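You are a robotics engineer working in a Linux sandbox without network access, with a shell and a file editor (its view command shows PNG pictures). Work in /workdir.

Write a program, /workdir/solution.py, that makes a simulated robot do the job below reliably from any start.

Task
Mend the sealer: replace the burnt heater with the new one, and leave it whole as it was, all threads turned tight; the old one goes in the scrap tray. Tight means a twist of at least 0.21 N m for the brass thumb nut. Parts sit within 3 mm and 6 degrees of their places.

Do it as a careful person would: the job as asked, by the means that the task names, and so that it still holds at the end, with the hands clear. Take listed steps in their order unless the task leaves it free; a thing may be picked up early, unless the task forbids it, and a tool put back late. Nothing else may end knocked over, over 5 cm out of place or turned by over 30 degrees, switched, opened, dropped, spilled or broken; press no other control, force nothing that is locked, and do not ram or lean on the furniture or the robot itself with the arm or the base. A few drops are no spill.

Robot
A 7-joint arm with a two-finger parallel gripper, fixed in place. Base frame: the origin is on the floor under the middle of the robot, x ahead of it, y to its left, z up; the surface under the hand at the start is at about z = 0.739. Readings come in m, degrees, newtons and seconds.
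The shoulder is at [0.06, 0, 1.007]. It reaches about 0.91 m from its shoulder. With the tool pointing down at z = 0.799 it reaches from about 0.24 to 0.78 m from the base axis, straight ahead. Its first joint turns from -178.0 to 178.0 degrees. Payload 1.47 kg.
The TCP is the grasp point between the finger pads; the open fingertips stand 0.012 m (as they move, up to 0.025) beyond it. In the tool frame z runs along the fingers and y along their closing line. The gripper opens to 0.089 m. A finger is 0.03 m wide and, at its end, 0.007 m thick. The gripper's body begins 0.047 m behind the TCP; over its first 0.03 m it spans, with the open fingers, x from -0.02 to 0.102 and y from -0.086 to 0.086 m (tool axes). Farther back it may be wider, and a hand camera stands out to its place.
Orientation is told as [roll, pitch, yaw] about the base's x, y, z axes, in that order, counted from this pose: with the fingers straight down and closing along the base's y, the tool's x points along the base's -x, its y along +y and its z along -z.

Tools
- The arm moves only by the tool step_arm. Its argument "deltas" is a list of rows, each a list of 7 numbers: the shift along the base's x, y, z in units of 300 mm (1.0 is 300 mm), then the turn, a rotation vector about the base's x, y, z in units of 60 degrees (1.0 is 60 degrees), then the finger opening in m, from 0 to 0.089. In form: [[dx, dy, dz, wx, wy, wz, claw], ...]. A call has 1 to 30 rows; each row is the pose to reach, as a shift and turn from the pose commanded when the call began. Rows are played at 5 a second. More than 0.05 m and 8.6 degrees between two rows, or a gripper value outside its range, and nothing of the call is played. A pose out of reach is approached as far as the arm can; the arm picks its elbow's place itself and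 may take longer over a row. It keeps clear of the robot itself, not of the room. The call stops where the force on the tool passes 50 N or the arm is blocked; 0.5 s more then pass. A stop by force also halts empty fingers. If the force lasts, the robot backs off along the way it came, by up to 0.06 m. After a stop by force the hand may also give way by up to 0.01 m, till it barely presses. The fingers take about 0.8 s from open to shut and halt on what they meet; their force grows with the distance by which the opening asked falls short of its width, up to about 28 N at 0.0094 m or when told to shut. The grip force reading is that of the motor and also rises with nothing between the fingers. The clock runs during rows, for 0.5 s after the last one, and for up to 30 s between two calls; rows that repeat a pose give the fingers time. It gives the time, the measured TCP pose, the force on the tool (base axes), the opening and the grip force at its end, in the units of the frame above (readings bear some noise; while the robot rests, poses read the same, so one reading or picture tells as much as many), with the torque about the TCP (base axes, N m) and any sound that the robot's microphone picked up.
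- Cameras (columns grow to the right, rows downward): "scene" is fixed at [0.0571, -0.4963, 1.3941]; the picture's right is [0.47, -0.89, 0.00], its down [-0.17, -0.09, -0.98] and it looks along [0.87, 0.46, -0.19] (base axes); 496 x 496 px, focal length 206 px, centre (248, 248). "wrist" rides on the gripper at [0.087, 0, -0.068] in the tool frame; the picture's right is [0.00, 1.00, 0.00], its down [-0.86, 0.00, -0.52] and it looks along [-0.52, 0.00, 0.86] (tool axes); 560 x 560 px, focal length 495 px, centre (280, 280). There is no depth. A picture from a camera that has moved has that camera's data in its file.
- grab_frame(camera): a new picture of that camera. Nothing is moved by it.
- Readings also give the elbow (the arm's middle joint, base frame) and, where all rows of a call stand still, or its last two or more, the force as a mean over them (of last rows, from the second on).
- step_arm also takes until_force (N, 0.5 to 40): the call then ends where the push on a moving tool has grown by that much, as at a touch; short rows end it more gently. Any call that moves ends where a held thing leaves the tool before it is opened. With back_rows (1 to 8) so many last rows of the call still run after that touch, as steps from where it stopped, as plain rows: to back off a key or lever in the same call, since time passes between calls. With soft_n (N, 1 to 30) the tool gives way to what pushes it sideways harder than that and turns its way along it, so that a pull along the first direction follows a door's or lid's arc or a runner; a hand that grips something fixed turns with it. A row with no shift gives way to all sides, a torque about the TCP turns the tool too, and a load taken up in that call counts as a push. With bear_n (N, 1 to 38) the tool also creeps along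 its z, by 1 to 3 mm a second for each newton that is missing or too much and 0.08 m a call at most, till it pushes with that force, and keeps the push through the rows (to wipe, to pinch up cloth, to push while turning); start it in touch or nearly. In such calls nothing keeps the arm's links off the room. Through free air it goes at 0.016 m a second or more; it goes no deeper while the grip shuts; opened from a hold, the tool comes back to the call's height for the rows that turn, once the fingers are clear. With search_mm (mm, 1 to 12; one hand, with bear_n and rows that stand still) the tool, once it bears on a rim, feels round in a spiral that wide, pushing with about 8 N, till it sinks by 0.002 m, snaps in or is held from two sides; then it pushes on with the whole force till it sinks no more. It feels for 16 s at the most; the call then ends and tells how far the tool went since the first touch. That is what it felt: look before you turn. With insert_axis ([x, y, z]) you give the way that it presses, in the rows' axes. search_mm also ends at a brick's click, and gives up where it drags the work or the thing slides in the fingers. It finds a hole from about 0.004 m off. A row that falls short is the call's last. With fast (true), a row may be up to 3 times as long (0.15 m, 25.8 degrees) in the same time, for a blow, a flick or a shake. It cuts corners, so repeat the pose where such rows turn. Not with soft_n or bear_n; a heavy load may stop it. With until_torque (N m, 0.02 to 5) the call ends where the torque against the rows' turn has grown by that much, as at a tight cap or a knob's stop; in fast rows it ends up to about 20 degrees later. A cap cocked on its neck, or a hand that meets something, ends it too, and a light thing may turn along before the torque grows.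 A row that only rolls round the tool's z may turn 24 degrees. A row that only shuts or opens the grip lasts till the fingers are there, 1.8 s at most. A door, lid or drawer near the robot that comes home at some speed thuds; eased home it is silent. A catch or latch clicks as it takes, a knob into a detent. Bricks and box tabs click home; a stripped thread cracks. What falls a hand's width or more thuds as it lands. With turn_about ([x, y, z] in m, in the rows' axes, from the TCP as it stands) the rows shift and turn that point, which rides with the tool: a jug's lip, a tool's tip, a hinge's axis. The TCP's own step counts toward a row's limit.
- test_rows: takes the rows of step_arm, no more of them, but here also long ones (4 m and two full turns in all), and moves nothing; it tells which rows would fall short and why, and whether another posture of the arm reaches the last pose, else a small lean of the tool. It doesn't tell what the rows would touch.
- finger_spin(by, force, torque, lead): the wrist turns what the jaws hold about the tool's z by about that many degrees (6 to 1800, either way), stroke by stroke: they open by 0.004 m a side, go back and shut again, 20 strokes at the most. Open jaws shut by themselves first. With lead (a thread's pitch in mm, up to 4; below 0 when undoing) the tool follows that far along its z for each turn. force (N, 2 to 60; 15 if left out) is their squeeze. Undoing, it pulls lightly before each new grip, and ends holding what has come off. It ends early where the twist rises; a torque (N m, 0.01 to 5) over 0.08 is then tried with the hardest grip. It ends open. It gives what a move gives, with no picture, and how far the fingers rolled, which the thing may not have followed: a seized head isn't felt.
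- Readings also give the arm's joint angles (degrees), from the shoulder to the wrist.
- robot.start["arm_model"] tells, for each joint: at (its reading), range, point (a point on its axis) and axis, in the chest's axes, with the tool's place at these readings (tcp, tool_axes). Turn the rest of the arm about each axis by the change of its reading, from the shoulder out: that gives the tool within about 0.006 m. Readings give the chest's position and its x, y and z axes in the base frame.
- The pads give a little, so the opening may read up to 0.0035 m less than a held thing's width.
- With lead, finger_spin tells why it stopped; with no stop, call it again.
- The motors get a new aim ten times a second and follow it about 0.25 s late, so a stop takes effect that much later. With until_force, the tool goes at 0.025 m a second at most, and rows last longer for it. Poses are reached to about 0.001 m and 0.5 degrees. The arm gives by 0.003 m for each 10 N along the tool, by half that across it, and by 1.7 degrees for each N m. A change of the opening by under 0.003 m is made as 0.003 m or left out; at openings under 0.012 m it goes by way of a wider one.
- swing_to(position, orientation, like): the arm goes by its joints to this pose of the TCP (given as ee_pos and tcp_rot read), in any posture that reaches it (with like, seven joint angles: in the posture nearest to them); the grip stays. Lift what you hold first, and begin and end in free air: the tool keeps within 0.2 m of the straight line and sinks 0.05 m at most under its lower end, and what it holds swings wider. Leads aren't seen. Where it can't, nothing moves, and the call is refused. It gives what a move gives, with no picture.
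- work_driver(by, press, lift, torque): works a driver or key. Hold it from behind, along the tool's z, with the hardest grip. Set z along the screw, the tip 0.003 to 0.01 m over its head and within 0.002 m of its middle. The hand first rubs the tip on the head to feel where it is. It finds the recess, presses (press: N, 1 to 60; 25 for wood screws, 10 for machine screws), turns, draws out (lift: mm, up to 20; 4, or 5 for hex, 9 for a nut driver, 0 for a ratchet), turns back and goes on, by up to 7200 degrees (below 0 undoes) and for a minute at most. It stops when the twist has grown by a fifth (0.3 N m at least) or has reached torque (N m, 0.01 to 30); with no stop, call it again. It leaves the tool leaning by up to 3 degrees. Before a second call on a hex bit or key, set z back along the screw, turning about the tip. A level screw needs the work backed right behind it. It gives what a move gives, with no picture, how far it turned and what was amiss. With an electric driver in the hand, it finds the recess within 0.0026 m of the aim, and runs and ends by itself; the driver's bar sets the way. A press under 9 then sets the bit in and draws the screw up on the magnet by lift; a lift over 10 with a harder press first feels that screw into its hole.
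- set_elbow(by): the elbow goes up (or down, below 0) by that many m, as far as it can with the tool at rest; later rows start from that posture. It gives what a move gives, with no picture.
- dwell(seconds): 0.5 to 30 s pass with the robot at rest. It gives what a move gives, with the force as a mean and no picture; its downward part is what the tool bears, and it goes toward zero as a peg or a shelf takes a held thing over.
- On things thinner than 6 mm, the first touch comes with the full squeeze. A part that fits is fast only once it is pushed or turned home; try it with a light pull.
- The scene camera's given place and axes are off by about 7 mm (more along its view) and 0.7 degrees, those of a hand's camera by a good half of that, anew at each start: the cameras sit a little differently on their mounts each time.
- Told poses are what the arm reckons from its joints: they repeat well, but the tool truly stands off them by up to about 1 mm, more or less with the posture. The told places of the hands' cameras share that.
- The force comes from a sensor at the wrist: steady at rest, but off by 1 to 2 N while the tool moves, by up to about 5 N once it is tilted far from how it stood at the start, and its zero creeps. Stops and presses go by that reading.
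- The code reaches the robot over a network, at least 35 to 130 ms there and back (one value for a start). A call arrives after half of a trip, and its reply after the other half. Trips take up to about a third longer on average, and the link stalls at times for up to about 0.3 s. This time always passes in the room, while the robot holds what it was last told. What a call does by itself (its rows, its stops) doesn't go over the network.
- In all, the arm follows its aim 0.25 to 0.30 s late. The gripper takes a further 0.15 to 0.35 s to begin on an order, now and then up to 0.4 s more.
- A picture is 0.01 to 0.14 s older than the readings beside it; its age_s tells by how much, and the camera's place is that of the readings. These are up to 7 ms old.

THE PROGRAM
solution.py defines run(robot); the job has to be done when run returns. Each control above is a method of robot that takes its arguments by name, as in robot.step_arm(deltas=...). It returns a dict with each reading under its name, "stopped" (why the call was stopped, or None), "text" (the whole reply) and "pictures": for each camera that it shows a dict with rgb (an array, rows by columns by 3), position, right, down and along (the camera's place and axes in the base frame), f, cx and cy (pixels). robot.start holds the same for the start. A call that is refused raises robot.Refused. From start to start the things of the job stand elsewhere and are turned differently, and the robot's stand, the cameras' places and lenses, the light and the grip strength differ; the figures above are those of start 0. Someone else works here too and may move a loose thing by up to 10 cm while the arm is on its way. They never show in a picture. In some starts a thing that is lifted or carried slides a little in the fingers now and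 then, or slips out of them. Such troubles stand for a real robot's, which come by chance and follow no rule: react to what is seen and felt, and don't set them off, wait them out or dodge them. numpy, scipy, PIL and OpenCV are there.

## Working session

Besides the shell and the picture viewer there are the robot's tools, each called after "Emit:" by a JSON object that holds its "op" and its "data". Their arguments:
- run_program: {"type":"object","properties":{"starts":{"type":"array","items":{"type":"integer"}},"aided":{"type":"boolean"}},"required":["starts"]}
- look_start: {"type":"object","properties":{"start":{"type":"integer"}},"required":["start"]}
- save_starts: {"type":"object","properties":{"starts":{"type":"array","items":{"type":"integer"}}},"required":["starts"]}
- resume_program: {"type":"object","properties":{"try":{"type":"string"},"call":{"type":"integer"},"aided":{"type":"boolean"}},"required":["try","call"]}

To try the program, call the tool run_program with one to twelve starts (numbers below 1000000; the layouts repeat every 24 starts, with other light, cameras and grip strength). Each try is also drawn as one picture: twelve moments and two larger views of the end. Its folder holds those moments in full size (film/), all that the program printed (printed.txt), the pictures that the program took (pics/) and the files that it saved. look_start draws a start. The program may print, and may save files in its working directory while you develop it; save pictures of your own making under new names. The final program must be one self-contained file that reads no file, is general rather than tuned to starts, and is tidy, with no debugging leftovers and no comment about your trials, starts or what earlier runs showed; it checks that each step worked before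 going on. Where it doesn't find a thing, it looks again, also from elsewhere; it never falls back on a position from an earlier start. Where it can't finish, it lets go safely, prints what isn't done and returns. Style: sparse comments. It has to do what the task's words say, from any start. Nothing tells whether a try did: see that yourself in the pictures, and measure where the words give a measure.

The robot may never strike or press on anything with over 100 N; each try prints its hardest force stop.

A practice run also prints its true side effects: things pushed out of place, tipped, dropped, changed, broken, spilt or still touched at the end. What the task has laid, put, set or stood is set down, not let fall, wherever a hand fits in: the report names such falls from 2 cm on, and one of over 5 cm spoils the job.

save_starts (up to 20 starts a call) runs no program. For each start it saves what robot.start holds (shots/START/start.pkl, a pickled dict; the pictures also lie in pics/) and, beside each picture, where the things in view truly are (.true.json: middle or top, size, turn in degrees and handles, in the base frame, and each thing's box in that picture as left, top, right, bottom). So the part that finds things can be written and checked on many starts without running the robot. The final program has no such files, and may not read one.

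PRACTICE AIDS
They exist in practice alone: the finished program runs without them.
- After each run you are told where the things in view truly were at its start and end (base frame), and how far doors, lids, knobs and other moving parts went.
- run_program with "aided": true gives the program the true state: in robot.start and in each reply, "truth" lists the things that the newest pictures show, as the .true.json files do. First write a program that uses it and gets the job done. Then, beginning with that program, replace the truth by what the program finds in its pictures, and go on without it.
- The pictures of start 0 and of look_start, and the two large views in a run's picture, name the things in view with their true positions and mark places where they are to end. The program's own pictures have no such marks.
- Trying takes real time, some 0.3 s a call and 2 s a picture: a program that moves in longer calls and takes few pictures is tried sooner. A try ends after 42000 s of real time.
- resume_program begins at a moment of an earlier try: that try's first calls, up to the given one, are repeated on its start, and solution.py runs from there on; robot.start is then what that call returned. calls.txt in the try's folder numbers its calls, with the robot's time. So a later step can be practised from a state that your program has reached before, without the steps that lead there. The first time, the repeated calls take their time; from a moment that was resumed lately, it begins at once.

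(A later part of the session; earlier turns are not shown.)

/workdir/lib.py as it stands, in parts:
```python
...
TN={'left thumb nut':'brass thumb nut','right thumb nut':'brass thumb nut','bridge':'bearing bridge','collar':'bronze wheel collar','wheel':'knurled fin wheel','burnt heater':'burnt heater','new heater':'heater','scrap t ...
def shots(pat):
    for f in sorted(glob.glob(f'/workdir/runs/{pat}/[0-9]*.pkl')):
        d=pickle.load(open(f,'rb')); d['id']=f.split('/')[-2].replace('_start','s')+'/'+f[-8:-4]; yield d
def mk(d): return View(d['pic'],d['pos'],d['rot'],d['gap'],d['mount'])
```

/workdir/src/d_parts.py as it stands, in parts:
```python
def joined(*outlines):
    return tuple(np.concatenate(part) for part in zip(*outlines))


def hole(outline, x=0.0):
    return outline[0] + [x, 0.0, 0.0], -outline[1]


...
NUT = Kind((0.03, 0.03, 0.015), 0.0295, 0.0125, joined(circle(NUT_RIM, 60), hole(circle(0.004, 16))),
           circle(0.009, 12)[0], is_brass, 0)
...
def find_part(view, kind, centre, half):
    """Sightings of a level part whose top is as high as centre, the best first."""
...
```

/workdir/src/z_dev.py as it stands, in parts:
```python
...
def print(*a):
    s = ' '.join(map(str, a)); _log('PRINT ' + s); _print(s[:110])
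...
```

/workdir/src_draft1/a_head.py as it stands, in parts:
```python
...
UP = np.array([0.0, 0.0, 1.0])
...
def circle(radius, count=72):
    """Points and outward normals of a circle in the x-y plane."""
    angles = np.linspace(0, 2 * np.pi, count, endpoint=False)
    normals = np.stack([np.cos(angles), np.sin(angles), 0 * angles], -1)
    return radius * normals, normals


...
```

```bash
cd /workdir && cat src/e_place.py src/g_job.py src/z_dev.py build.sh
```

```text
# Distance and height from the shoulder, and the hand's lean, for each sweep over the bench.
SWEEPS = [(0.61, 0.26, 34), (0.52, 0.27, 18), (0.6, 0.2, 48)]
CAMERA, GAZE = np.array([0.087, 0.0, -0.068]), np.array([-0.52, 0.0, 0.86])
PLAIN, FAINT = 0.5, 0.25

Option = namedtuple("Option", "cost tcp axes place yaw", defaults=(None, None))


class Workplace:
    """What is known of the bench, and how to look and move about it."""

    def __init__(self, robot):
        self.arm = Arm(robot)
        self.sealer = self.bench = self.hold = None
        self.leaflet = self.fixtures = np.zeros((0, 3))
        self.parts = []

    @property
    def held(self):
        return self.hold and self.hold.part

    def held_place(self):
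        return self.arm.tcp + self.arm.axes @ self.hold.offset

    def obstacles(self, without=None):
        loose = [body_points(part.kind, part.place, part.yaw) for part in self.parts
                 if not (part.fitted or part.lost) and part not in (without, self.held)]
        return np.concatenate([self.fixtures] + loose)

    def best_pose(self, options, gap, obstacles, rise=0.04):
        """The cheapest option that is in reach and leaves the hand room, or None."""
        best = None
        for option in sorted(options, key=lambda option: option.cost):
            cost, tcp, axes = option[:3]
            if best and cost >= best.cost:
                break
            reach = min(spare_reach(tcp, axes), spare_reach(tcp + UP * rise, axes))
            roll = abs(wrist_roll(tcp, axes))
            if reach < 0.005 or roll > 165:
                continue
            fingers, body = hand_clearance(tcp, axes, gap, obstacles)
            if fingers < 0.001 or body < 0.004:
                continue
            cost += 400 * max(0, 0.008 - fingers) + 150 * max(0, 0.025 - body)
            cost += 150 * max(0, 0.02 - reach) + max(0, roll - 130) / 25
            if not best or cost < best.cost:
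                best = option._replace(cost=cost)
        return best

    def room_at(self, tcp, axes, obstacles):
        gap = max(self.arm.gap, self.arm.claw)
        room = min(hand_clearance(tcp, axes, gap, obstacles))
        if self.hold:
            size = np.array(self.held.kind.size)
            local = (obstacles - tcp - axes @ self.hold.offset) @ axes @ self.hold.axes + UP * size[2] / 2
            room = min(room, np.linalg.norm((np.abs(local) - size / 2).clip(0), axis=1).min())
        if len(self.leaflet):
            room = min(room, min(hand_clearance(tcp, axes, gap, self.leaflet)) - 0.015)
        return room

    def go_over(self, tcp, axes):
        """Rise, cross above everything on the bench and come down to a pose in free air."""
        arm = self.arm
        hang = 0.045 if self.hold and self.held.kind is WHEEL else 0.035
        low = max(arm.aim[2], tcp[2], self.sealer.origin[2] + 0.045 + hang)
        high = max(low, self.sealer.origin[2] + STUD_TOP + 0.012 + hang)
        obstacles = self.obstacles()
        best, best_room = None, -np.inf
        for height, inward in ((low, 0.0), (high, 0.0), (high, 0.07), (high, 0.15), (high + 0.05, 0.25)):
            ends = [(np.array([*point[:2], height]), turned) for point, turned in ((arm.aim, arm.aim_axes), (tcp, axes))]
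            inner = [(point - heading(azimuth(point)) * np.clip(np.hypot(*point[:2]) - 0.5, 0, inward), turned)
                     for point, turned in ends] if inward else []
            stops = [(arm.aim, arm.aim_axes), ends[0], *inner, ends[1], (tcp, axes)]
            for index in (1, -2):
                stops[index] = drawn_into_reach(*stops[index])
            legs = [path_between(a, b) for a, b in zip(stops, stops[1:])]
            room = min(min(self.room_at(*pose, obstacles), 10 * spare_reach(*pose)) for leg in legs[1:-1] for pose in leg)
            if room > best_room:
                best, best_room = legs, room
            if room > (0.03 if height < high else 0.009):
                break
        stopped = arm.follow([pose for leg in best for pose in leg + leg[-1:]])
        if stopped:
            raise Failure(f"a move was stopped ({stopped})")

    def sweep(self, distance, height, lean):
        arm, views = self.arm, []
        start = azimuth(arm.tcp)
        approach = self.go_over if self.bench else arm.swing
        approach(SHOULDER + heading(start) * 0.5 + UP * 0.24, hand_axes(start + 180, 20))
        for direction in np.linspace(-82, 62, 7)[::1 if start < -10 else -1]:
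            arm.swing(SHOULDER + heading(direction) * distance + UP * height, hand_axes(direction + 180, lean))
            arm.move()
            views.append(arm.look())
        return views

    def look_at(self, point, distance, spin=0):
        """Pictures of a point from above: one, or none if the camera cannot get there."""
        direction, options = azimuth(point), []
        for slant in range(-30, 50, 5):
            axes = turn(heading(direction - 90) * slant) @ hand_axes(direction + 180 + spin, 30)
            tcp = point - axes @ (CAMERA + distance * GAZE)
            options.append(Option(abs(slant) / 10 + 40 * max(0, spare_reach(tcp, axes) - 0.22), tcp, axes))
        best = self.best_pose(options, OPEN, self.obstacles(), 0.0)
        if not best:
            return []
        self.arm.claw = OPEN
        self.go_over(best.tcp, best.axes)
        return [self.arm.look()]

    def note(self, part, sighting):
        part.place, part.lost = sighting.place, False
        if part.kind.period:
            part.yaw += wrap(sighting.yaw - part.yaw, part.kind.period)

    def sight(self, part, half, least=PLAIN):
        """Correct a part's place by a new picture."""
        found = find_part(self.arm.look(), part.kind, part.place, half)
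        if not found or found[0].score < least:
            part.lost = True
            part.false_leads.append(part.place)
            raise Failure(f"the {part.name} is not where it was")
        self.note(part, found[0])

    def sight_on_pin(self, part, view, heights, least):
        """Look for a part on its shaft or stud, at about these heights above its seat."""
        sightings = []
        for height in heights:
            for found in find_part(view, part.kind, part.seat + UP * height, 0.006)[:1]:
                ray = found.place - view.eye
                place = view.eye + ray * ((part.seat - view.eye)[:2] @ ray[:2]) / (ray[:2] @ ray[:2])
                if found.score > least and np.linalg.norm((place - part.seat)[:2]) < 0.003:
                    sightings.append(found._replace(place=place))
        if sightings:
            self.note(part, max(sightings, key=lambda found: found.score))
        return bool(sightings)

    def recognise(self, part, views):
        """Take the likeliest sighting of a loose part in these pictures, if there is one."""
        others = [other.place for other in self.parts
                  if not (other is part or other.lost or part.kind is TRAY or other.kind is TRAY)]
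        best, best_score = None, PLAIN
        for view in views:
            centre = view.ground(view.middle, self.sealer.origin[2] + part.kind.size[2])
            for found in find_part(view, part.kind, centre, 0.65 * np.linalg.norm(centre - view.eye)):
                doubts = [np.linalg.norm((found.place - place)[:2]) < 0.015 for place in part.false_leads[-2:] + 4 * others]
                if found.score - 0.1 * sum(doubts) > best_score:
                    best, best_score = found, found.score - 0.1 * sum(doubts)
        if best:
            self.note(part, best)
        return bool(best)

    def locate(self, part):
        """Search for a lost part, from ever farther off."""
        if part.place is not None:
            for distance, spin in ((0.32, 0), (0.4, 70), (0.4, -70)):
                below = np.array([*part.place[:2], self.sealer.origin[2]])
                if self.recognise(part, self.look_at(below, distance, spin)):
                    return
        for sweep in SWEEPS:
            if self.recognise(part, self.sweep(*sweep)):
                return
        part.false_leads = []
        raise Failure(f"the {part.name} was not found")

    def measure_sealer(self):
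        """Fix the sealer's pose and the camera's seat from close by; gives a picture of its front."""
        arm, sealer = self.arm, self.sealer
        left, right = hand_axes(sealer.yaw + 90), hand_axes(sealer.yaw - 90)

        def look_from(tcp, axes):
            arm.travel(*leaned_into_reach(tcp, axes), rest=2)
            return arm.look()

        for middle in np.linspace(azimuth(arm.tcp), azimuth(sealer.origin), 3)[1:]:
            arm.swing(SHOULDER + heading(middle) * 0.55 + UP * 0.2, hand_axes(middle + 180, 20))
        front = look_from(sealer.at(-0.06, -0.16, 0.23), turn(heading(sealer.yaw - 90) * 42) @ left)
        arm.swing(*leaned_into_reach(sealer.at(-0.04, -0.03, 0.27), left))
        views = [look_from(sealer.at(-0.04, -0.01, 0.27), left)]
        if calibrate([front] + views, sealer, arm.mount, False) > 1.5:
            raise Failure("the sealer could not be measured")
        views += [look_from(sealer.at(u, 0, 0.185), left) for u in (-STUD_U, STUD_U)]
        for axes in (left, right):
            arm.travel(*leaned_into_reach(sealer.at(0.04, -0.05, 0.27), axes))
        views.append(look_from(sealer.at(0.04, -0.01, 0.27), right))
        views += [look_from(sealer.at(u, 0, 0.185), right) for u in (STUD_U, -STUD_U)]
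        if calibrate([front] + views, sealer, arm.mount, False) > 1.0:
            raise Failure("the sealer could not be measured")
        arm.claw = 0.0
        arm.travel(sealer.at(0, 0, 0.185), right)
        arm.travel(sealer.at(0, 0, BRIDGE_TOP + tip_length(0) + 0.007), step=0.02, rest=1)
        if not arm.move(arm.aim - UP * 0.015, step=0.0008, until_force=3):
            raise Failure("the bridge was not felt")
        sealer.origin[2] = arm.tcp[2] - tip_length(0) - BRIDGE_TOP - 0.0003
        if calibrate(views, sealer, arm.mount, True) > 1.0:
            raise Failure("the bridge was not felt where it was seen")
        arm.travel(sealer.at(0, 0, 0.185), right)
        arm.claw = OPEN
        arm.travel(sealer.at(0, -0.06, 0.2))
        return front


class Repair(Handler):
    """The job's steps; each takes up from whatever state a failed try has left."""

    def prepare(self):
        views = []
        for sweep in SWEEPS:
            views += self.sweep(*sweep)
            self.sealer = sealer = spot_sealer(views, BENCH_GUESS)
            if sealer:
                break
        else:
            raise Failure("the sealer was not found")
        side = self.burnt_side(self.measure_sealer())
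        self.bench = BenchMap(views, sealer)
        self.leaflet = self.bench.leaflet(sealer.yaw)
        self.fixtures = np.concatenate([sealer_points(sealer), self.leaflet])
        yaw = sealer.yaw + 90 * side
        studs, shafts = (sealer.at(height=top)[2] for top in (STUD_TOP, BRIDGE_TOP))
        self.nuts = [Part(f"{name} thumb nut", NUT, sealer.at(u, 0, NUT_TOP), yaw, studs)
                     for name, u in (("left", STUD_U), ("right", -STUD_U))]
        self.stack = [Part("bridge", BRIDGE, sealer.at(0, 0, BRIDGE_TOP), yaw, studs),
                      Part("collar", COLLAR, sealer.at(side * SHAFT_U, 0, 0.111), yaw, shafts),
                      Part("wheel", WHEEL, sealer.at(side * SHAFT_U, 0, 0.099), yaw, shafts)]
        self.old = Part("burnt heater", BURNT, sealer.at(side * SHAFT_U, 0, 0.072), yaw, shafts)
        self.new = Part("new heater", HEATER, self.old.seat, yaw, shafts, fitted=False)
        self.tray = Part("scrap tray", TRAY, fitted=False)
        self.parts = self.nuts + self.stack + [self.old, self.new, self.tray]
        for part in (self.new, self.tray):
            if not self.recognise(part, views):
                self.locate(part)

    def burnt_side(self, front):
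        reds = []
        for side in (-1, 1):
            wall = circle(0.0275, 36)[0][22:33] + [side * SHAFT_U, 0.0, 0.055]
            reds.append(is_red(front.sample(self.sealer.points(wall))[0]).mean())
        if max(reds) < 0.5 or min(reds) > 0.25:
            raise Failure("the burnt heater could not be told from the sound one")
        return -1 if reds[0] < reds[1] else 1

    def remove(self, part):
        if part.lost:
            self.find_again(part)
        if part.fitted and part.kind is NUT:
            self.unscrew(part)
        elif part.fitted:
            self.lift_off(part)
        if self.hold:
            self.lay_aside()

    def tray_pose(self, pose_for):
        middle = self.tray.place + UP * (TRAY_FLOOR - TRAY.size[2] + BURNT.size[2])
        places = [middle - heading(azimuth(middle)) * nearer for nearer in (0.0, 0.005, 0.009)]
        options = [Option(index / 3 + abs(wrap(yaw - self.old.seat_yaw)) / 400, *pose_for(place, yaw), place, yaw)
                   for index, place in enumerate(places) for yaw in self.tray.yaw + np.arange(0, 360, 10)]
        return self.best_pose(options, BURNT.width + 0.007, self.obstacles(self.old), 0.05)

    def in_tray(self):
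        offset = (self.old.place - self.tray.place) @ turn(UP * self.tray.yaw)
        return not self.hold and abs(offset[0]) < 0.032 and abs(offset[1]) < 0.022

    def scrap(self, old):
        if self.hold:
            self.lay_aside()
        if old.lost:
            self.find_again(old)
        self.locate(self.tray)
        if self.in_tray():
            return
        poses = {lean: self.tray_pose(lambda place, yaw: grasp_pose(BURNT, place, yaw, lean)) for lean in LEANS}
        costs = {lean: pose.cost + lean / 30 for lean, pose in poses.items() if pose}
        least = min(costs.values(), default=0.0)
        self.take(old, {lean: cost - least for lean, cost in costs.items() if cost < least + 2})
        best = self.tray_pose(self.hold.pose)
        if best:
            self.go_over(*drawn_into_reach(best.tcp + UP * 0.12, best.axes))
            self.sight(self.tray, 0.008, FAINT)
            best = self.tray_pose(self.hold.pose)
        if not best:
            raise Failure("the hand cannot get at the scrap tray")
        self.set_down(best, slack=0.007)
        views = self.look_at(self.tray.place, 0.3)
        old.lost = True
        if not (self.recognise(self.tray, views) and self.recognise(old, views) and self.in_tray()):
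            raise Failure("the burnt heater was not seen in the tray")

    def check_seated(self, part):
        self.rise(ABOVE_SEALER)
        self.arm.jaws(OPEN)
        part.lost = True
        if not self.sight_on_pin(part, self.arm.look(), (0.0,), FAINT) or not part.seated:
            raise Failure(f"the {part.name} was not seen on its seat")

    def fit(self, part):
        if self.hold:
            self.lay_aside()
        if part.lost:
            self.find_again(part)
        if part.seated:
            return
        self.take(part, {lean: lean / 15 for lean in SEAT_LEANS})
        yaws = part.seat_yaw + np.arange(0, 360, 60 if part.kind is WHEEL else 360)
        yaw = min(yaws, key=lambda yaw: abs(wrap(hand_yaw(self.hold.pose(part.seat, yaw)[1]) - part.seat_yaw)))
        self.slide_on(part, yaw)
        self.let_go(0.014)
        self.check_seated(part)

    def screw_on(self, nut):
        lean, low, high = self.turning_range(nut)
        if nut.lost:
            self.find_again(nut)
        if nut.fitted and not nut.seated:
            self.unscrew(nut)
        if self.hold:
            self.lay_aside()
        if nut.fitted:
            self.grip_on_stud(nut, lean, high)
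        else:
            self.take(nut, {lean: 0.0})
            self.slide_on(nut, high, THREAD)
            nut.place = nut.place - UP * 0.0006
        self.screw_down(nut, lean, low, high)
        self.let_go(0.014)
        self.check_seated(nut)

    def back_off(self):
        """After a failure: let go of what is fast, note what was lost, and get the hand clear."""
        arm, part = self.arm, self.held
        arm.move()
        if part and not self.still_held():
            part.place, part.lost, self.hold = self.held_place(), True, None
        elif part and part.fitted:
            self.hold = None
        if not self.hold and arm.claw < arm.gap - 0.003:
            arm.jaws(arm.gap + 0.01)
        if self.sealer:
            top = max(arm.aim[2], self.sealer.origin[2] + (0.08 if self.hold else ABOVE_SEALER))
            arm.move(*drawn_into_reach(np.array([*arm.aim[:2], top]), arm.aim_axes), step=0.015)

    def attempt(self, step, *parts, tries=6):
        for left in reversed(range(tries)):
            try:
                return step(*parts)
            except (Failure, self.arm.robot.Refused) as trouble:
                self.back_off()
                if not left:
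                    raise Failure(str(trouble)) from trouble
                print(f"Trying again: {trouble}")

    def steps(self):
        return ([(f"take off the {part.name}", self.remove, part) for part in self.nuts + self.stack]
                + [("put the burnt heater in the scrap tray", self.scrap, self.old)]
                + [(f"fit the {part.name}", self.fit, part) for part in [self.new] + self.stack[::-1]]
                + [(f"screw the {nut.name} tight", self.screw_on, nut) for nut in self.nuts])

    def withdraw(self):
        arm = self.arm
        if self.hold:
            try:
                self.lay_aside()
            except (Failure, arm.robot.Refused):
                arm.move(np.array([*arm.aim[:2], self.sealer.origin[2]]), step=0.004, until_force=4)
                self.hold = None
                self.back_off()
        if self.bench:
            direction = azimuth(arm.tcp)
            self.go_over(SHOULDER + heading(direction) * 0.5 + UP * 0.06, hand_axes(direction + 180))


def run(robot):
    job = Repair(robot)
    steps = [("replace the heater", None, None)]
    try:
        job.attempt(job.prepare, tries=3)
        steps = job.steps()
        while steps:
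            job.attempt(*steps[0][1:])
            steps.pop(0)
        print("The sealer is mended.")
    except Failure as trouble:
        print(f"Stopped because {trouble}. Not done: {'; '.join(step[0] for step in steps)}.")
    try:
        job.withdraw()
    except (Failure, robot.Refused) as trouble:
        print(f"The hand was not withdrawn: {trouble}")


# ---- development hooks ----
import pickle, sys, traceback
_run = run
_LOG = []
_JOB = []
_NAMES = {'brass thumb nut':'nut','bearing bridge':'bridge','bronze wheel collar':'collar','knurled fin wheel':'wheel','burnt heater':'old','heater':'heater','scrap tray':'tray','insulating washer':'washer','leaflet':'leaflet'}
def _where():
    f = sys._getframe(2); names = []
    while f:
        n = f.f_code.co_name
        if n in ('attempt', 'run'): break
        if n not in ('follow', 'move', 'wrapped', '<listcomp>', '<lambda>', 'look', '_look'): names.append(n)
        f = f.f_back
    return '.'.join(names[::-1])
def _log(s):
    _LOG.append(s)
class _Spy:
    def __init__(self, robot):
        self._r = robot; self.start = robot.start; self.Refused = robot.Refused; self.n = 0; self.last = None
    def __getattr__(self, name):
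        def wrapped(**kw):
            self.n += 1
            r = self.last = getattr(self._r, name)(**kw)
            if 'ee_pos' in r:
                j = _JOB[0] if _JOB else None
                p = np.array(r['ee_pos']); F = np.array(r['wrist_force'])
                if j is not None and j.sealer is not None:
                    M = np.array([heading(j.sealer.yaw + 90), heading(j.sealer.yaw), UP]); p = M @ (p - j.sealer.origin); F = M @ F
                extra = [l for l in r['text'].split('\n') if l.startswith('heard')]
                f = lambda v, k: ','.join(f'{x:.{k}f}' for x in v)
                q = r['joint angles']
                _log(f"{self.n} t{r['time_s']:.0f} {_where()} p{f(p*1000,1)} r{f(r['tcp_rot'],1)} F{f(F,1)} T{f(r['torque'],2)} g{r['finger_gap']*1000:.1f} q{q[2]:.0f},{q[3]:.0f},{q[6]:.0f} {' '.join(extra)} {(r['stopped'] or '')[:62]}")
            return r
        return wrapped
_init = Workplace.__init__
def _job_init(self, robot):
    _init(self, robot); _JOB.append(self)
Workplace.__init__ = _job_init
_arm_look = Arm.look
def _look(self):
    v = _arm_look(self); r = self.robot.last; j = _JOB[0]; w = _where()
    d = dict(pic=dict(r['pictures']['wrist']), pos=self.tcp, rot=self.axes, gap=self.gap, truth=r.get('truth'), mount=self.mount.copy(), where=w,
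             sealer=j.sealer and (j.sealer.origin.copy(), j.sealer.yaw), held=j.held and (j.held.name, j.hold.offset, j.hold.axes),
             parts={p.name: (p.place, p.yaw, p.fitted) for p in j.parts})
    f = sys._getframe(1)
    while f and 'part' not in f.f_locals and 'nut' not in f.f_locals: f = f.f_back
    d['part'] = f and getattr(f.f_locals.get('part', f.f_locals.get('nut')), 'name', None)
    pickle.dump(d, open(f'{self.robot.n:04d}.pkl', 'wb'))
    s = f'{self.robot.n} LOOK {w} {d["part"]}'
    if j.held and r.get('truth'):
        c = j.held_place() - self.axes @ j.hold.axes[:, 2] * j.held.kind.size[2] / 2
        t = min((t for t in r['truth'] if 'centre' in t), key=lambda t: np.linalg.norm(t['centre'] - c))
        s += f" true-held {_NAMES.get(t['name'])} {np.round((t['centre'] - c) @ self.axes * 1000, 1)} yaw {t['yaw']} tilt {t['tilt']}"
    _log(s)
    return v
Arm.look = _look
_find = find_part
def find_part(view, kind, centre, half, *a, **k):
    r = _find(view, kind, centre, half, *a, **k)
    if r or half < 0.2: _log('   FIND ' + ' | '.join(f'{s.score:.2f} {np.round((s.place - centre) @ view.tool * 1000, 1)} y{s.yaw:.1f}' for s in r[:2]))
    return r
_print = print
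def print(*a):
    s = ' '.join(map(str, a)); _log('PRINT ' + s); _print(s[:110])
def run(robot):
    try:
        _run(_Spy(robot))
    except Exception:
        _log(traceback.format_exc()); print(traceback.format_exc()[-200:])
    finally:
        open('log.txt', 'w').write('\n'.join(_LOG) + '\n')
#!/bin/sh
# build.sh [final]
cd /workdir
if [ "$1" = final ]; then cat src/[a-y]_*.py > solution.py; else cat src/*.py > solution.py; fi
python3 -c "import ast;ast.parse(open('solution.py').read());exec(open('solution.py').read())"
```

```bash
cd /workdir && cat src/f_hand.py
```

```text
LEANS = (0, 6, 12, 18, 25, 32, 40, 48)
SEAT_LEANS = LEANS[:4]
ABOVE_SEALER = 0.178
PITCH, THREAD = 0.00125, 0.0075
FINAL_TWIST, LEAST_TWIST = 0.34, 0.28


class Handler(Workplace):
    """Picks, carries, fits and turns parts."""

    def close_on(self, part):
        arm = self.arm
        arm.jaws(0.0)
        if abs(arm.gap - part.kind.width) > 0.003:
            part.lost = True
            raise Failure(f"the {part.name} was not gripped")
        self.hold = Hold(part, arm.tcp, arm.axes)

    def let_go(self, slack):
        width, self.hold = self.held.kind.width, None
        self.arm.jaws(width + slack)

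    def rise(self, height):
        arm = self.arm
        top = max(arm.aim[2], self.sealer.origin[2] + height)
        arm.travel(*drawn_into_reach(np.array([*arm.aim[:2], top]), arm.aim_axes), step=0.015, rest=1)

    def reach_down(self, part, tcp, axes):
        arm = self.arm
        above = max(part.pin_top, part.place[2]) if part.fitted else part.place[2]
        arm.claw = part.kind.width + 0.016
        arm.travel(tcp + UP * (above - part.place[2] + 0.025), axes, step=0.03, rest=1)
        if arm.move(tcp, step=0.004, until_force=6):
            part.lost = True
            raise Failure(f"the fingers met something at the {part.name}")

    def hover_over_seat(self, part):
        self.arm.claw = OPEN
        tcp = np.array([*part.seat[:2], self.sealer.origin[2] + ABOVE_SEALER + 0.007])
        self.go_over(*leaned_into_reach(tcp, hand_axes(part.seat_yaw)))

    def find_again(self, part):
        """Find a part that slipped or was moved: on its pin if it was lost near it, else on the bench."""
        if part.seat is not None and part.place is not None and np.linalg.norm((part.place - part.seat)[:2]) < 0.06:
            self.hover_over_seat(part)
            heights = np.arange(0, part.pin_top + part.kind.size[2] - part.seat[2], 0.007)
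            part.fitted = self.sight_on_pin(part, self.arm.look(), heights, 0.4)
        if not part.fitted:
            self.locate(part)

    def pull(self, rise, step, force):
        """Lift with no more than this force; tells whether the part came along."""
        arm = self.arm
        top = np.array([*arm.aim[:2], arm.tcp[2] + rise])
        return not arm.move(top, step=step, until_force=force) and arm.tcp[2] > top[2] - 0.003

    def draw_off(self, part):
        for force in (18, 32):
            if self.pull(part.pin_top + part.kind.size[2] + 0.006 - self.held_place()[2], 0.003, force):
                part.fitted = False
                return
            if not self.still_held():
                break
        part.lost = True
        raise Failure(f"the {part.name} did not come off")

    def lift_off(self, part):
        self.hover_over_seat(part)
        self.reach_down(part, *grasp_pose(part.kind, part.place, part.seat_yaw, 0))
        self.close_on(part)
        self.draw_off(part)

    def still_held(self):
        return self.arm.gap > self.held.kind.width - 0.005

    def has_slid(self, tolerance):
        place = self.held_place()
        found = find_part(self.arm.look(), self.held.kind, place, 0.012)
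        return not found or found[0].score < FAINT or np.linalg.norm(found[0].place - place) > tolerance

    def set_down(self, option, slack=0.016):
        arm, part = self.arm, self.held
        self.go_over(option.tcp + UP * 0.04, option.axes)
        slid = self.has_slid(0.003)
        touched = arm.move(option.tcp + UP * (0.015 if slid else 0.005), step=0.005, until_force=5)
        if touched and not slid and self.still_held():
            self.fixtures = np.concatenate([self.fixtures, [option.place - UP * part.kind.size[2]]])
            raise Failure(f"something is in the way of the {part.name}")
        touched = touched or arm.move(option.tcp - UP * 0.012, step=0.001, until_force=4)
        if not touched or not self.still_held():
            raise Failure(f"the {part.name} was not set down")
        part.place, part.yaw = option.place, option.yaw
        self.let_go(slack)
        arm.travel(option.tcp + UP * 0.05, step=0.02)

    def lay_aside(self):
        part, obstacles, options = self.held, self.obstacles(), []
        tree = cKDTree(obstacles[:, :2])
        for u, back in lattice(np.arange(-0.34, 0.35, 0.02), np.arange(-0.26, 0.01, 0.02)):
            place = self.sealer.at(u, back, part.kind.size[2])
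            rim = np.vstack([body_points(part.kind, place, part.seat_yaw)[::3], place])
            room, edge = tree.query(rim[:, :2])[0].min(), self.bench.margin(rim).min()
            if room < 0.025 or edge < 0.02:
                continue
            cost = 5 * np.linalg.norm(place - part.seat) + 20 * max(0, np.hypot(*place[:2]) - 0.68)
            cost += 60 * max(0, 0.055 - room) + 20 * max(0, 0.11 - edge)
            for spin in (0,) if part.kind is BRIDGE else range(-135, 181, 45):
                tcp, axes = self.hold.pose(place, part.seat_yaw + spin)
                twist = abs(wrap(hand_yaw(axes) - part.seat_yaw))
                options.append(Option(cost + twist / 100, tcp, axes, place, part.seat_yaw + spin))
        best = self.best_pose(options, OPEN, obstacles)
        if not best:
            raise Failure(f"there is no room for the {part.name}")
        self.set_down(best)

    def plan_grasp(self, part, leans):
        yaws = part.yaw + np.arange(0, 360, 180 if part.kind is BRIDGE else 15)
        options = [Option(abs(wrap(yaw - part.seat_yaw)) / 100 + leans.get(lean, 8 + lean / 15),
                          *grasp_pose(part.kind, part.place, yaw, lean)) for yaw in yaws for lean in LEANS]
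        best = self.best_pose(options, part.kind.width + 0.016, self.obstacles(part), 0.06)
        if not best:
            raise Failure(f"the hand cannot get at the {part.name}")
        return best.tcp, best.axes

    def pick_up(self, part, leans):
        arm = self.arm
        for _ in range(3):
            tcp, axes = self.plan_grasp(part, leans)
            arm.claw = OPEN
            self.go_over(tcp + UP * 0.06, axes)
            place, yaw = part.place, part.yaw
            self.sight(part, 0.04)
            if np.linalg.norm(part.place - place) < 0.004 and abs(part.yaw - yaw) < 5:
                break
        self.reach_down(part, tcp + part.place - place, turn(UP * (part.yaw - yaw)) @ axes)
        self.close_on(part)
        self.hold = None
        self.sight(part, 0.006, FAINT)
        self.hold = Hold(part, arm.tcp, arm.axes)
        arm.travel(arm.aim + UP * 0.03, step=0.015)

    def take(self, part, leans):
        """Get a part in hand with one of these leans (each with a cost), by way of the bench if need be."""
        for _ in range(3):
            if self.held is not part:
                if part.fitted:
                    self.lift_off(part)
                else:
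                    self.pick_up(part, leans)
            if any(abs(self.hold.lean - lean) < 2.5 for lean in leans):
                return
            self.lay_aside()
        raise Failure(f"no grip on the {part.name} suits where it has to go")

    def slide_on(self, part, yaw, short=0.0):
        """Lower the held part over its shaft or stud, to its seat or that much short of it."""
        arm = self.arm
        tcp, axes = self.hold.pose(part.seat + UP * short, yaw)
        clear = tcp + UP * (part.pin_top + part.kind.size[2] - part.seat[2] - short + 0.014)
        self.go_over(clear, axes)
        if self.has_slid(0.0013):
            raise Failure(f"the {part.name} slid in the fingers")
        arm.travel(clear - UP * 0.01, step=0.005)
        for force in (8, 12, 16):
            arm.move(np.array([*arm.aim[:2], tcp[2] - 0.005]), step=0.0012, until_force=force)
            if not self.still_held():
                break
            if arm.tcp[2] < tcp[2] + 0.002:
                part.place, part.yaw, part.fitted = self.held_place(), yaw, True
                return
            arm.move(rest=2, bear_n=8, search_mm=3)
            arm.aim = arm.tcp
        arm.move(np.array([*arm.aim[:2], clear[2]]), step=0.003, until_force=25)
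        raise Failure(f"the {part.name} did not go on")

    def turning_range(self, nut):
        """The least lean, and the widest range of hand yaws, with which this nut can be turned."""
        middle = azimuth(nut.seat) + 180
        spins = np.arange(-110, 111, 10)
        best = None
        for lean in SEAT_LEANS:
            free = []
            for spin in spins:
                tcp, axes = grasp_pose(NUT, nut.seat, middle + spin, lean)
                room = min(hand_clearance(tcp, axes, 0.04, self.leaflet)) if len(self.leaflet) else 1.0
                free.append(spare_reach(tcp + UP * 0.03, axes) > 0.006 and room > 0.012)
            labels, count = ndimage.label(free)
            if count:
                span = spins[labels == np.bincount(labels)[1:].argmax() + 1]
                if best is None or np.ptp(span) > best[2] - best[1]:
                    best = (lean, middle + span[0], middle + span[-1])
                if np.ptp(span) >= 100:
                    break
        if best is None or best[2] - best[1] < 40:
            raise Failure(f"the {nut.name} is out of reach")
        return best

    def stroke(self, nut, lean, end, rise=0.0, pace=None, **options):
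        """Turn the hand about the stud to this yaw while the nut rises that far."""
        arm = self.arm
        pace = pace or (8.0 if lean else 20.0)
        middle = azimuth(nut.seat) + 180
        start = middle + wrap(hand_yaw(arm.aim_axes) - middle)
        place = np.array([*nut.seat[:2], nut.place[2]])
        steps = np.linspace(0, 1, int(abs(end - start) / pace) + 2)
        poses = [grasp_pose(NUT, place + UP * rise * t, start + (end - start) * t, lean) for t in steps]
        stopped = arm.follow(poses, fast=pace > 8.5, **options)
        if rise:
            nut.place = place + UP * rise * (middle + wrap(hand_yaw(arm.axes) - middle) - start) / (end - start)
        return stopped

    def regrip(self, nut, lean, yaw):
        self.let_go(0.009)
        if self.stroke(nut, lean, yaw):
            raise Failure(f"the hand met something at the {nut.name}")
        self.idle_twist = self.twist_on(nut)
        self.close_on(nut)

    def twist_on(self, nut):
        arm = self.arm
        return (arm.torque + np.cross(arm.tcp - nut.seat, arm.force))[2]

    def grip_on_stud(self, nut, lean, yaw):
        tcp, axes = grasp_pose(NUT, nut.place, yaw, lean)
        self.go_over(tcp + UP * 0.03, axes)
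        self.reach_down(nut, tcp, axes)
        self.close_on(nut)

    def unscrew(self, nut):
        lean, low, high = self.turning_range(nut)
        self.grip_on_stud(nut, lean, low)
        self.stroke(nut, lean, low + 20, pace=4)
        for _ in range(int(12 * 360 / (high - low))):
            left = nut.seat[2] + THREAD + 0.0005 - nut.place[2]
            self.stroke(nut, lean, high, min(PITCH * (high - low) / 360, left))
            if nut.place[2] > nut.seat[2] + THREAD and self.pull(0.009, 0.001, 6):
                return self.draw_off(nut)
            self.regrip(nut, lean, low)
        nut.lost = True
        raise Failure(f"the {nut.name} did not come off")

    def screw_down(self, nut, lean, low, high):
        """Run the held nut down its thread, slowly near the end, and tighten it."""
        for _ in range(int(10 * 360 / (high - low))):
            height = nut.place[2] - nut.seat[2]
            drop = min(PITCH * (high - low) / 360, height)
            near = height - drop < 0.002
            stopped = self.stroke(nut, lean, low, -drop, 5 if near else None, until_torque=0.15 if near else 0.3)
            if stopped and near and self.tighten(nut, lean, (low + high) / 2 + 20):
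                return
            self.regrip(nut, lean, high)
        nut.lost = True
        raise Failure(f"the {nut.name} did not get tight")

    def tighten(self, nut, lean, start):
        """Turn on in small steps up to the final twist, or as far as the fingers can before they slip."""
        self.regrip(nut, lean, start)
        twists = []
        for yaw in start - np.arange(2, 41, 2):
            self.stroke(nut, lean, yaw, pace=3)
            twists.append(self.twist_on(nut) - self.idle_twist)
            if sum(twists[-3:]) / 3 > FINAL_TWIST:
                return True
            if len(twists) > 5 and np.mean(twists) < 0.08:
                return False
        return np.mean(sorted(twists)[-4:]) > LEAST_TWIST
```

```bash
cd /workdir && cat ed.py why.py drops.py pm.py lib.py && ls -d */ && ls runs 2>/dev/null | tail -20; python3 drops.py '0*'
```

```text
def sub(f,a,b,n=1):
    import glob
    f=glob.glob(f'/workdir/src/{f}_*.py')[0]
    s=open(f).read(); assert s.count(a)>=1,(f,a); open(f,'w').write(s.replace(a,b) if n==0 else s.replace(a,b,n))
import sys,glob
pat,key=sys.argv[1],sys.argv[2]; b=int(sys.argv[3]) if len(sys.argv)>3 else 6; a=int(sys.argv[4]) if len(sys.argv)>4 else 0; mx=int(sys.argv[5]) if len(sys.argv)>5 else 1
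for f in sorted(glob.glob(f'runs/{pat}/log.txt')):
    L=open(f).read().split('\n'); n=0
    for i,l in enumerate(L):
        if key in l and n<mx:
            n+=1; print('==',f.split('/')[1])
            for m in L[max(0,i-b):i+a+1]: print(m.replace('stopped in row','STOP').replace('the force on the tool changed by as much','force')[:150].rstrip())
from lib import *
import re
for f in sorted(glob.glob(f'runs/{sys.argv[1]}/log.txt')):
    L=open(f).read().split('\n')
    for i,l in enumerate(L):
        if 'held thing left' in l and not l.startswith('PRINT') and 'stroke' not in l:
            nxt=[m for m in L[i:] if ' LOOK ' in m]
            if not nxt: continue
            n=int(nxt[0].split()[0]); d=pickle.load(open(f.replace('log.txt',f'{n:04d}.pkl'),'rb'))
            S=Sealer(*d['sealer']); M=np.array([heading(S.yaw+90),heading(S.yaw),UP])
            ts=[t for t in d['truth'] or [] if t['name']==TN.get(d['part'])]
            print(f.split('/')[1].replace('_start','s')+f'/{n}',d['part'],re.search(r' p\S+',L[i-1] if ' p' in L[i-1] else L[i-3])[0],'->',re.search(r' p\S+',l)[0],[(np.round(M@(t['centre']-S.origin)*1000).tolist(),t['tilt']) for t in ts])
import sys,pickle,numpy as np
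from PIL import Image,ImageDraw
cols,scale=int(sys.argv[1]),float(sys.argv[2])
names=sys.argv[3:]
w=int(560*scale)
W=Image.new('RGB',(w*cols,w*((len(names)+cols-1)//cols)))
for i,n in enumerate(names):
    r,k=n.split('/')
    d=pickle.load(open(f'runs/{r.replace("s","_start")}/{int(k):04d}.pkl','rb'))
    m=Image.fromarray(np.asarray(d['pic']['rgb'])).rotate(180).resize((w,w),Image.LANCZOS)
    ImageDraw.Draw(m).text((4,w-14),n,fill=(0,255,0))
    W.paste(m,((i%cols)*w,(i//cols)*w))
W.save('pics/m1.png')
import glob,pickle,time,sys
exec(''.join(open(f).read() for f in sorted(glob.glob('/workdir/src/[a-y]_*.py'))))
np.set_printoptions(precision=2,suppress=True,linewidth=200)
K={'left thumb nut':NUT,'right thumb nut':NUT,'bridge':BRIDGE,'collar':COLLAR,'wheel':WHEEL,'burnt heater':BURNT,'new heater':HEATER,'scrap tray':TRAY}
TN={'left thumb nut':'brass thumb nut','right thumb nut':'brass thumb nut','bridge':'bearing bridge','collar':'bronze wheel collar','wheel':'knurled fin wheel','burnt heater':'burnt heater','new heater':'heater','scrap tray':'scrap tray'}
def shots(pat):
    for f in sorted(glob.glob(f'/workdir/runs/{pat}/[0-9]*.pkl')):
        d=pickle.load(open(f,'rb')); d['id']=f.split('/')[-2].replace('_start','s')+'/'+f[-8:-4]; yield d
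def mk(d): return View(d['pic'],d['pos'],d['rot'],d['gap'],d['mount'])
pics/
runs/
shots/
src/
src_draft1/
start0/
008_start5
009_start0
009_start10
009_start13
009_start16
009_start2
009_start5
010_start13
011_start1
011_start10
011_start11
011_start14
011_start16
011_start2
011_start3
011_start4
011_start6
011_start7
011_start8
011_start9
009s0/182 right thumb nut  p-98.7,0.6,161.6 ->  p-101.4,-0.6,191.6 [([201.0, -99.0, 8.0], 0), ([-100.0, 0.0, 137.0], 0)]
009s0/290 wheel  p220.7,-202.3,69.0 ->  p203.2,-182.2,196.0 [([222.0, -154.0, 14.0], 0), ([-35.0, 0.0, 86.0], 0)]
009s10/198 right thumb nut  p-102.5,-2.8,164.9 ->  p-101.6,-1.9,213.2 [([200.0, -101.0, 7.0], 0), ([-100.0, -1.0, 136.0], 0)]
011s1/281 wheel  p220.3,-200.8,68.2 ->  p196.8,-174.2,196.1 [([212.0, -214.0, 13.0], 0), ([-34.0, 0.0, 85.0], 0)]
011s1/309 collar  p259.9,-0.3,57.2 ->  p260.0,0.9,168.6 [([260.0, 11.0, 5.0], 0)]
011s16/296 collar  p259.9,0.0,56.4 ->  p259.7,-0.6,185.7 [([260.0, 9.0, 7.0], 180)]
011s4/280 wheel  p220.5,-220.2,68.5 ->  p219.8,-220.9,195.1 [([220.0, -206.0, 13.0], 0), ([-34.0, 0.0, 85.0], 0)]
011s4/441 right thumb nut  p-181.3,-119.3,57.9 ->  p-176.3,-111.1,186.5 [([100.0, 0.0, 130.0], 0), ([-179.0, -200.0, 7.0], 180)]
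011s7/301 collar  p200.5,-200.7,56.3 ->  p114.4,-96.6,185.5 [([170.0, -211.0, 6.0], 180), ([-34.0, -0.0, 105.0], 0)]
011s7/426 right thumb nut  p-158.5,-140.8,58.3 ->  p-147.0,-110.8,186.1 [([100.0, 0.0, 130.0], 0), ([-62.0, -179.0, 8.0], 180)]
011s7/1045 right thumb nut  p-100.7,-0.6,173.7 ->  p-159.2,-139.8,172.1 []
011s9/242 wheel  p34.4,-0.2,110.6 ->  p34.2,-0.2,141.0 [([34.0, -1.0, 85.0], 0), ([-35.0, -1.0, 85.0], 0)]
```

```bash
cd /workdir; cat t5.py
```

```text
from lib import *
import collections
R=collections.defaultdict(list)
for d in shots('011_*'):
    if not d['part'] or 'nut' not in d['part'] or d['held'] or not d['truth']: continue
    if d['where'].split('.')[-1] not in ('sight','look_at') or d['gap']<0.08: continue
    ts=[t for t in d['truth'] if t['name']==TN[d['part']] and t['centre'][2]<d['sealer'][0][2]+0.03]
    if not ts: continue
    t=min(ts,key=lambda t:np.linalg.norm(np.array(t['centre'])-d['pos']))
    c=np.array(t['centre'])+UP*0.0075; v=mk(d); row=[]
    for k in [NUT]+[NUT._replace(outline=joined(circle(r,40),hole(circle(0.004,16))),face=circle(0.0065,12)[0]) for r in (0.008,0.0085,0.009)]:
        f=find_part(v,k,c,0.01); row.append(f[0].score if f else 0)
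    R[d['where'].split('.')[-1],t['tilt']>90].append(row)
for k,v in R.items(): print(k,len(v),np.min(v,0),np.max(v,0))
```

```bash
cd /workdir && cat > t6.py <<'EOF'
from lib import *
import collections
R=collections.defaultdict(list)
BOSS=NUT._replace(outline=joined(circle(0.0085,40),hole(circle(0.004,16))),face=circle(0.0065,12)[0])
for d in shots('011_*'):
    if not d['part'] or 'nut' not in d['part'] or not d['truth']: continue
    ts=[t for t in d['truth'] if t['name']==TN[d['part']]]
    if not ts: continue
    t=min(ts,key=lambda t:np.linalg.norm(np.array(t['centre'])-d['pos']) + (0.3*(t['centre'][2]-d['sealer'][0][2]>0.05) if 'look_at' in d['where'] else 0))
    c=np.array(t['centre'])+UP*0.0075; v=mk(d); row=[]
    for k in [NUT,BOSS]:
        f=find_part(v,k,c,0.01); row+= [f[0].score, np.linalg.norm(f[0].place-c)*1000] if f else [0,0]
    R[d['where'].split('.')[-1],d['gap']>0.08,t['tilt']>90].append(row)
    if t['tilt']>90: print(d['id'],d['where'],np.round(row,2))
for k,v in sorted(R.items()): print(k,len(v),np.min(v,0),np.max(v,0))
EOF
python3 t6.py
```

```text
011s4/0441 screw_on.find_again.locate.look_at [0.88 2.42 0.65 0.75]
011s4/0443 screw_on.take.pick_up.sight [0.71 2.82 0.68 0.27]
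011s4/0447 screw_on.take.pick_up.sight [0.62 6.06 0.71 0.8 ]
011s4/0451 screw_on.slide_on.has_slid [0.59 5.04 0.64 0.26]
011s4/0524 screw_on.check_seated [0.66 3.52 0.45 0.47]
011s4/0634 screw_on.lay_aside.set_down.has_slid [0.61 5.16 0.67 0.28]
011s4/0640 screw_on.take.pick_up.sight [0.72 2.91 0.67 0.22]
011s4/0644 screw_on.take.pick_up.sight [0.63 5.97 0.68 0.76]
011s4/0648 screw_on.slide_on.has_slid [0.61 5.1  0.66 0.11]
011s4/0719 screw_on.check_seated [0.62 3.44 0.51 0.57]
011s4/0829 screw_on.lay_aside.set_down.has_slid [0.68 5.2  0.66 0.16]
011s4/0835 screw_on.take.pick_up.sight [0.72 2.92 0.67 0.2 ]
011s4/0839 screw_on.take.pick_up.sight [0.55 5.89 0.68 0.66]
011s4/0843 screw_on.slide_on.has_slid [0.58 5.26 0.64 0.11]
011s4/0861 screw_on.find_again.locate.look_at [0.37 2.61 0.3  6.11]
011s4/0863 screw_on.find_again.locate.look_at [0.66 1.91 0.65 0.17]
011s4/0865 screw_on.take.pick_up.sight [0.87 0.86 0.62 0.34]
011s4/0869 screw_on.take.pick_up.sight [0.81 1.11 0.65 0.54]
011s4/0872 screw_on.take.lay_aside.set_down.has_slid [0.76 0.64 0.69 0.55]
011s4/0878 screw_on.take.pick_up.sight [0.73 2.46 0.67 0.52]
011s4/0882 screw_on.take.pick_up.sight [0.65 5.61 0.66 0.59]
011s4/0886 screw_on.slide_on.has_slid [0.61 4.93 0.63 0.27]
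011s4/0967 screw_on.check_seated [0.62 3.47 0.45 0.63]
011s4/1077 screw_on.lay_aside.set_down.has_slid [0.61 5.65 0.7  0.53]
011s4/1087 screw_on.take.pick_up.sight [0.67 5.85 0.68 0.74]
011s4/1091 screw_on.slide_on.has_slid [0.65 5.18 0.66 0.07]
011s4/1165 screw_on.check_seated [0.59 3.72 0.51 0.69]
011s7/0426 screw_on.find_again.locate.look_at [0.87 2.53 0.69 0.96]
011s7/0428 screw_on.take.pick_up.sight [0.77 2.86 0.6  0.58]
011s7/0432 screw_on.take.pick_up.sight [0.6  4.62 0.51 0.86]
011s7/0435 screw_on.slide_on.has_slid [0.59 3.43 0.54 0.54]
011s7/0513 screw_on.check_seated [0.55 3.5  0.63 0.65]
011s7/0629 screw_on.lay_aside.set_down.has_slid [0.48 4.04 0.45 0.36]
011s7/0635 screw_on.take.pick_up.sight [0.77 3.16 0.63 0.87]
011s7/0639 screw_on.take.pick_up.sight [0.6  4.44 0.52 0.4 ]
011s7/0642 screw_on.slide_on.has_slid [0.54 4.48 0.56 0.48]
011s7/0724 screw_on.check_seated [0.54 3.59 0.61 0.71]
011s7/0836 screw_on.lay_aside.set_down.has_slid [0.52 3.93 0.5  0.44]
011s7/0846 screw_on.take.pick_up.sight [0.62 4.22 0.55 0.43]
011s7/0849 screw_on.slide_on.has_slid [0.53 3.14 0.51 1.14]
011s7/0930 screw_on.check_seated [0.56 3.5  0.57 0.58]
011s7/1051 screw_on.take.pick_up.sight [0.6  4.36 0.52 0.36]
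011s7/1054 screw_on.slide_on.has_slid [0.5  3.76 0.53 0.05]
011s7/1144 screw_on.check_seated [0.65 3.44 0.65 0.49]
('check_seated', True, False) 22 [0.62 0.17 0.2  0.23] [ 0.76  1.17  0.27 12.75]
('check_seated', True, True) 8 [0.54 3.44 0.45 0.47] [0.66 3.72 0.65 0.71]
('find_again', True, False) 1 [0 0 0 0] [0 0 0 0]
('has_slid', False, False) 46 [0.46 0.05 0.   0.  ] [0.86 1.86 0.33 1.95]
('has_slid', False, True) 15 [0.48 0.64 0.45 0.05] [0.76 5.65 0.7  1.14]
('look_at', True, True) 4 [0.37 1.91 0.3  0.17] [0.88 2.61 0.69 6.11]
('sight', False, False) 24 [0.49 0.17 0.28 0.15] [0.85 1.65 0.33 1.62]
('sight', False, True) 10 [0.55 1.11 0.51 0.36] [0.81 6.06 0.71 0.86]
('sight', True, False) 24 [0.77 0.1  0.28 0.2 ] [0.86 1.82 0.31 1.8 ]
('sight', True, True) 7 [0.71 0.86 0.6  0.2 ] [0.87 3.16 0.68 0.87]
```

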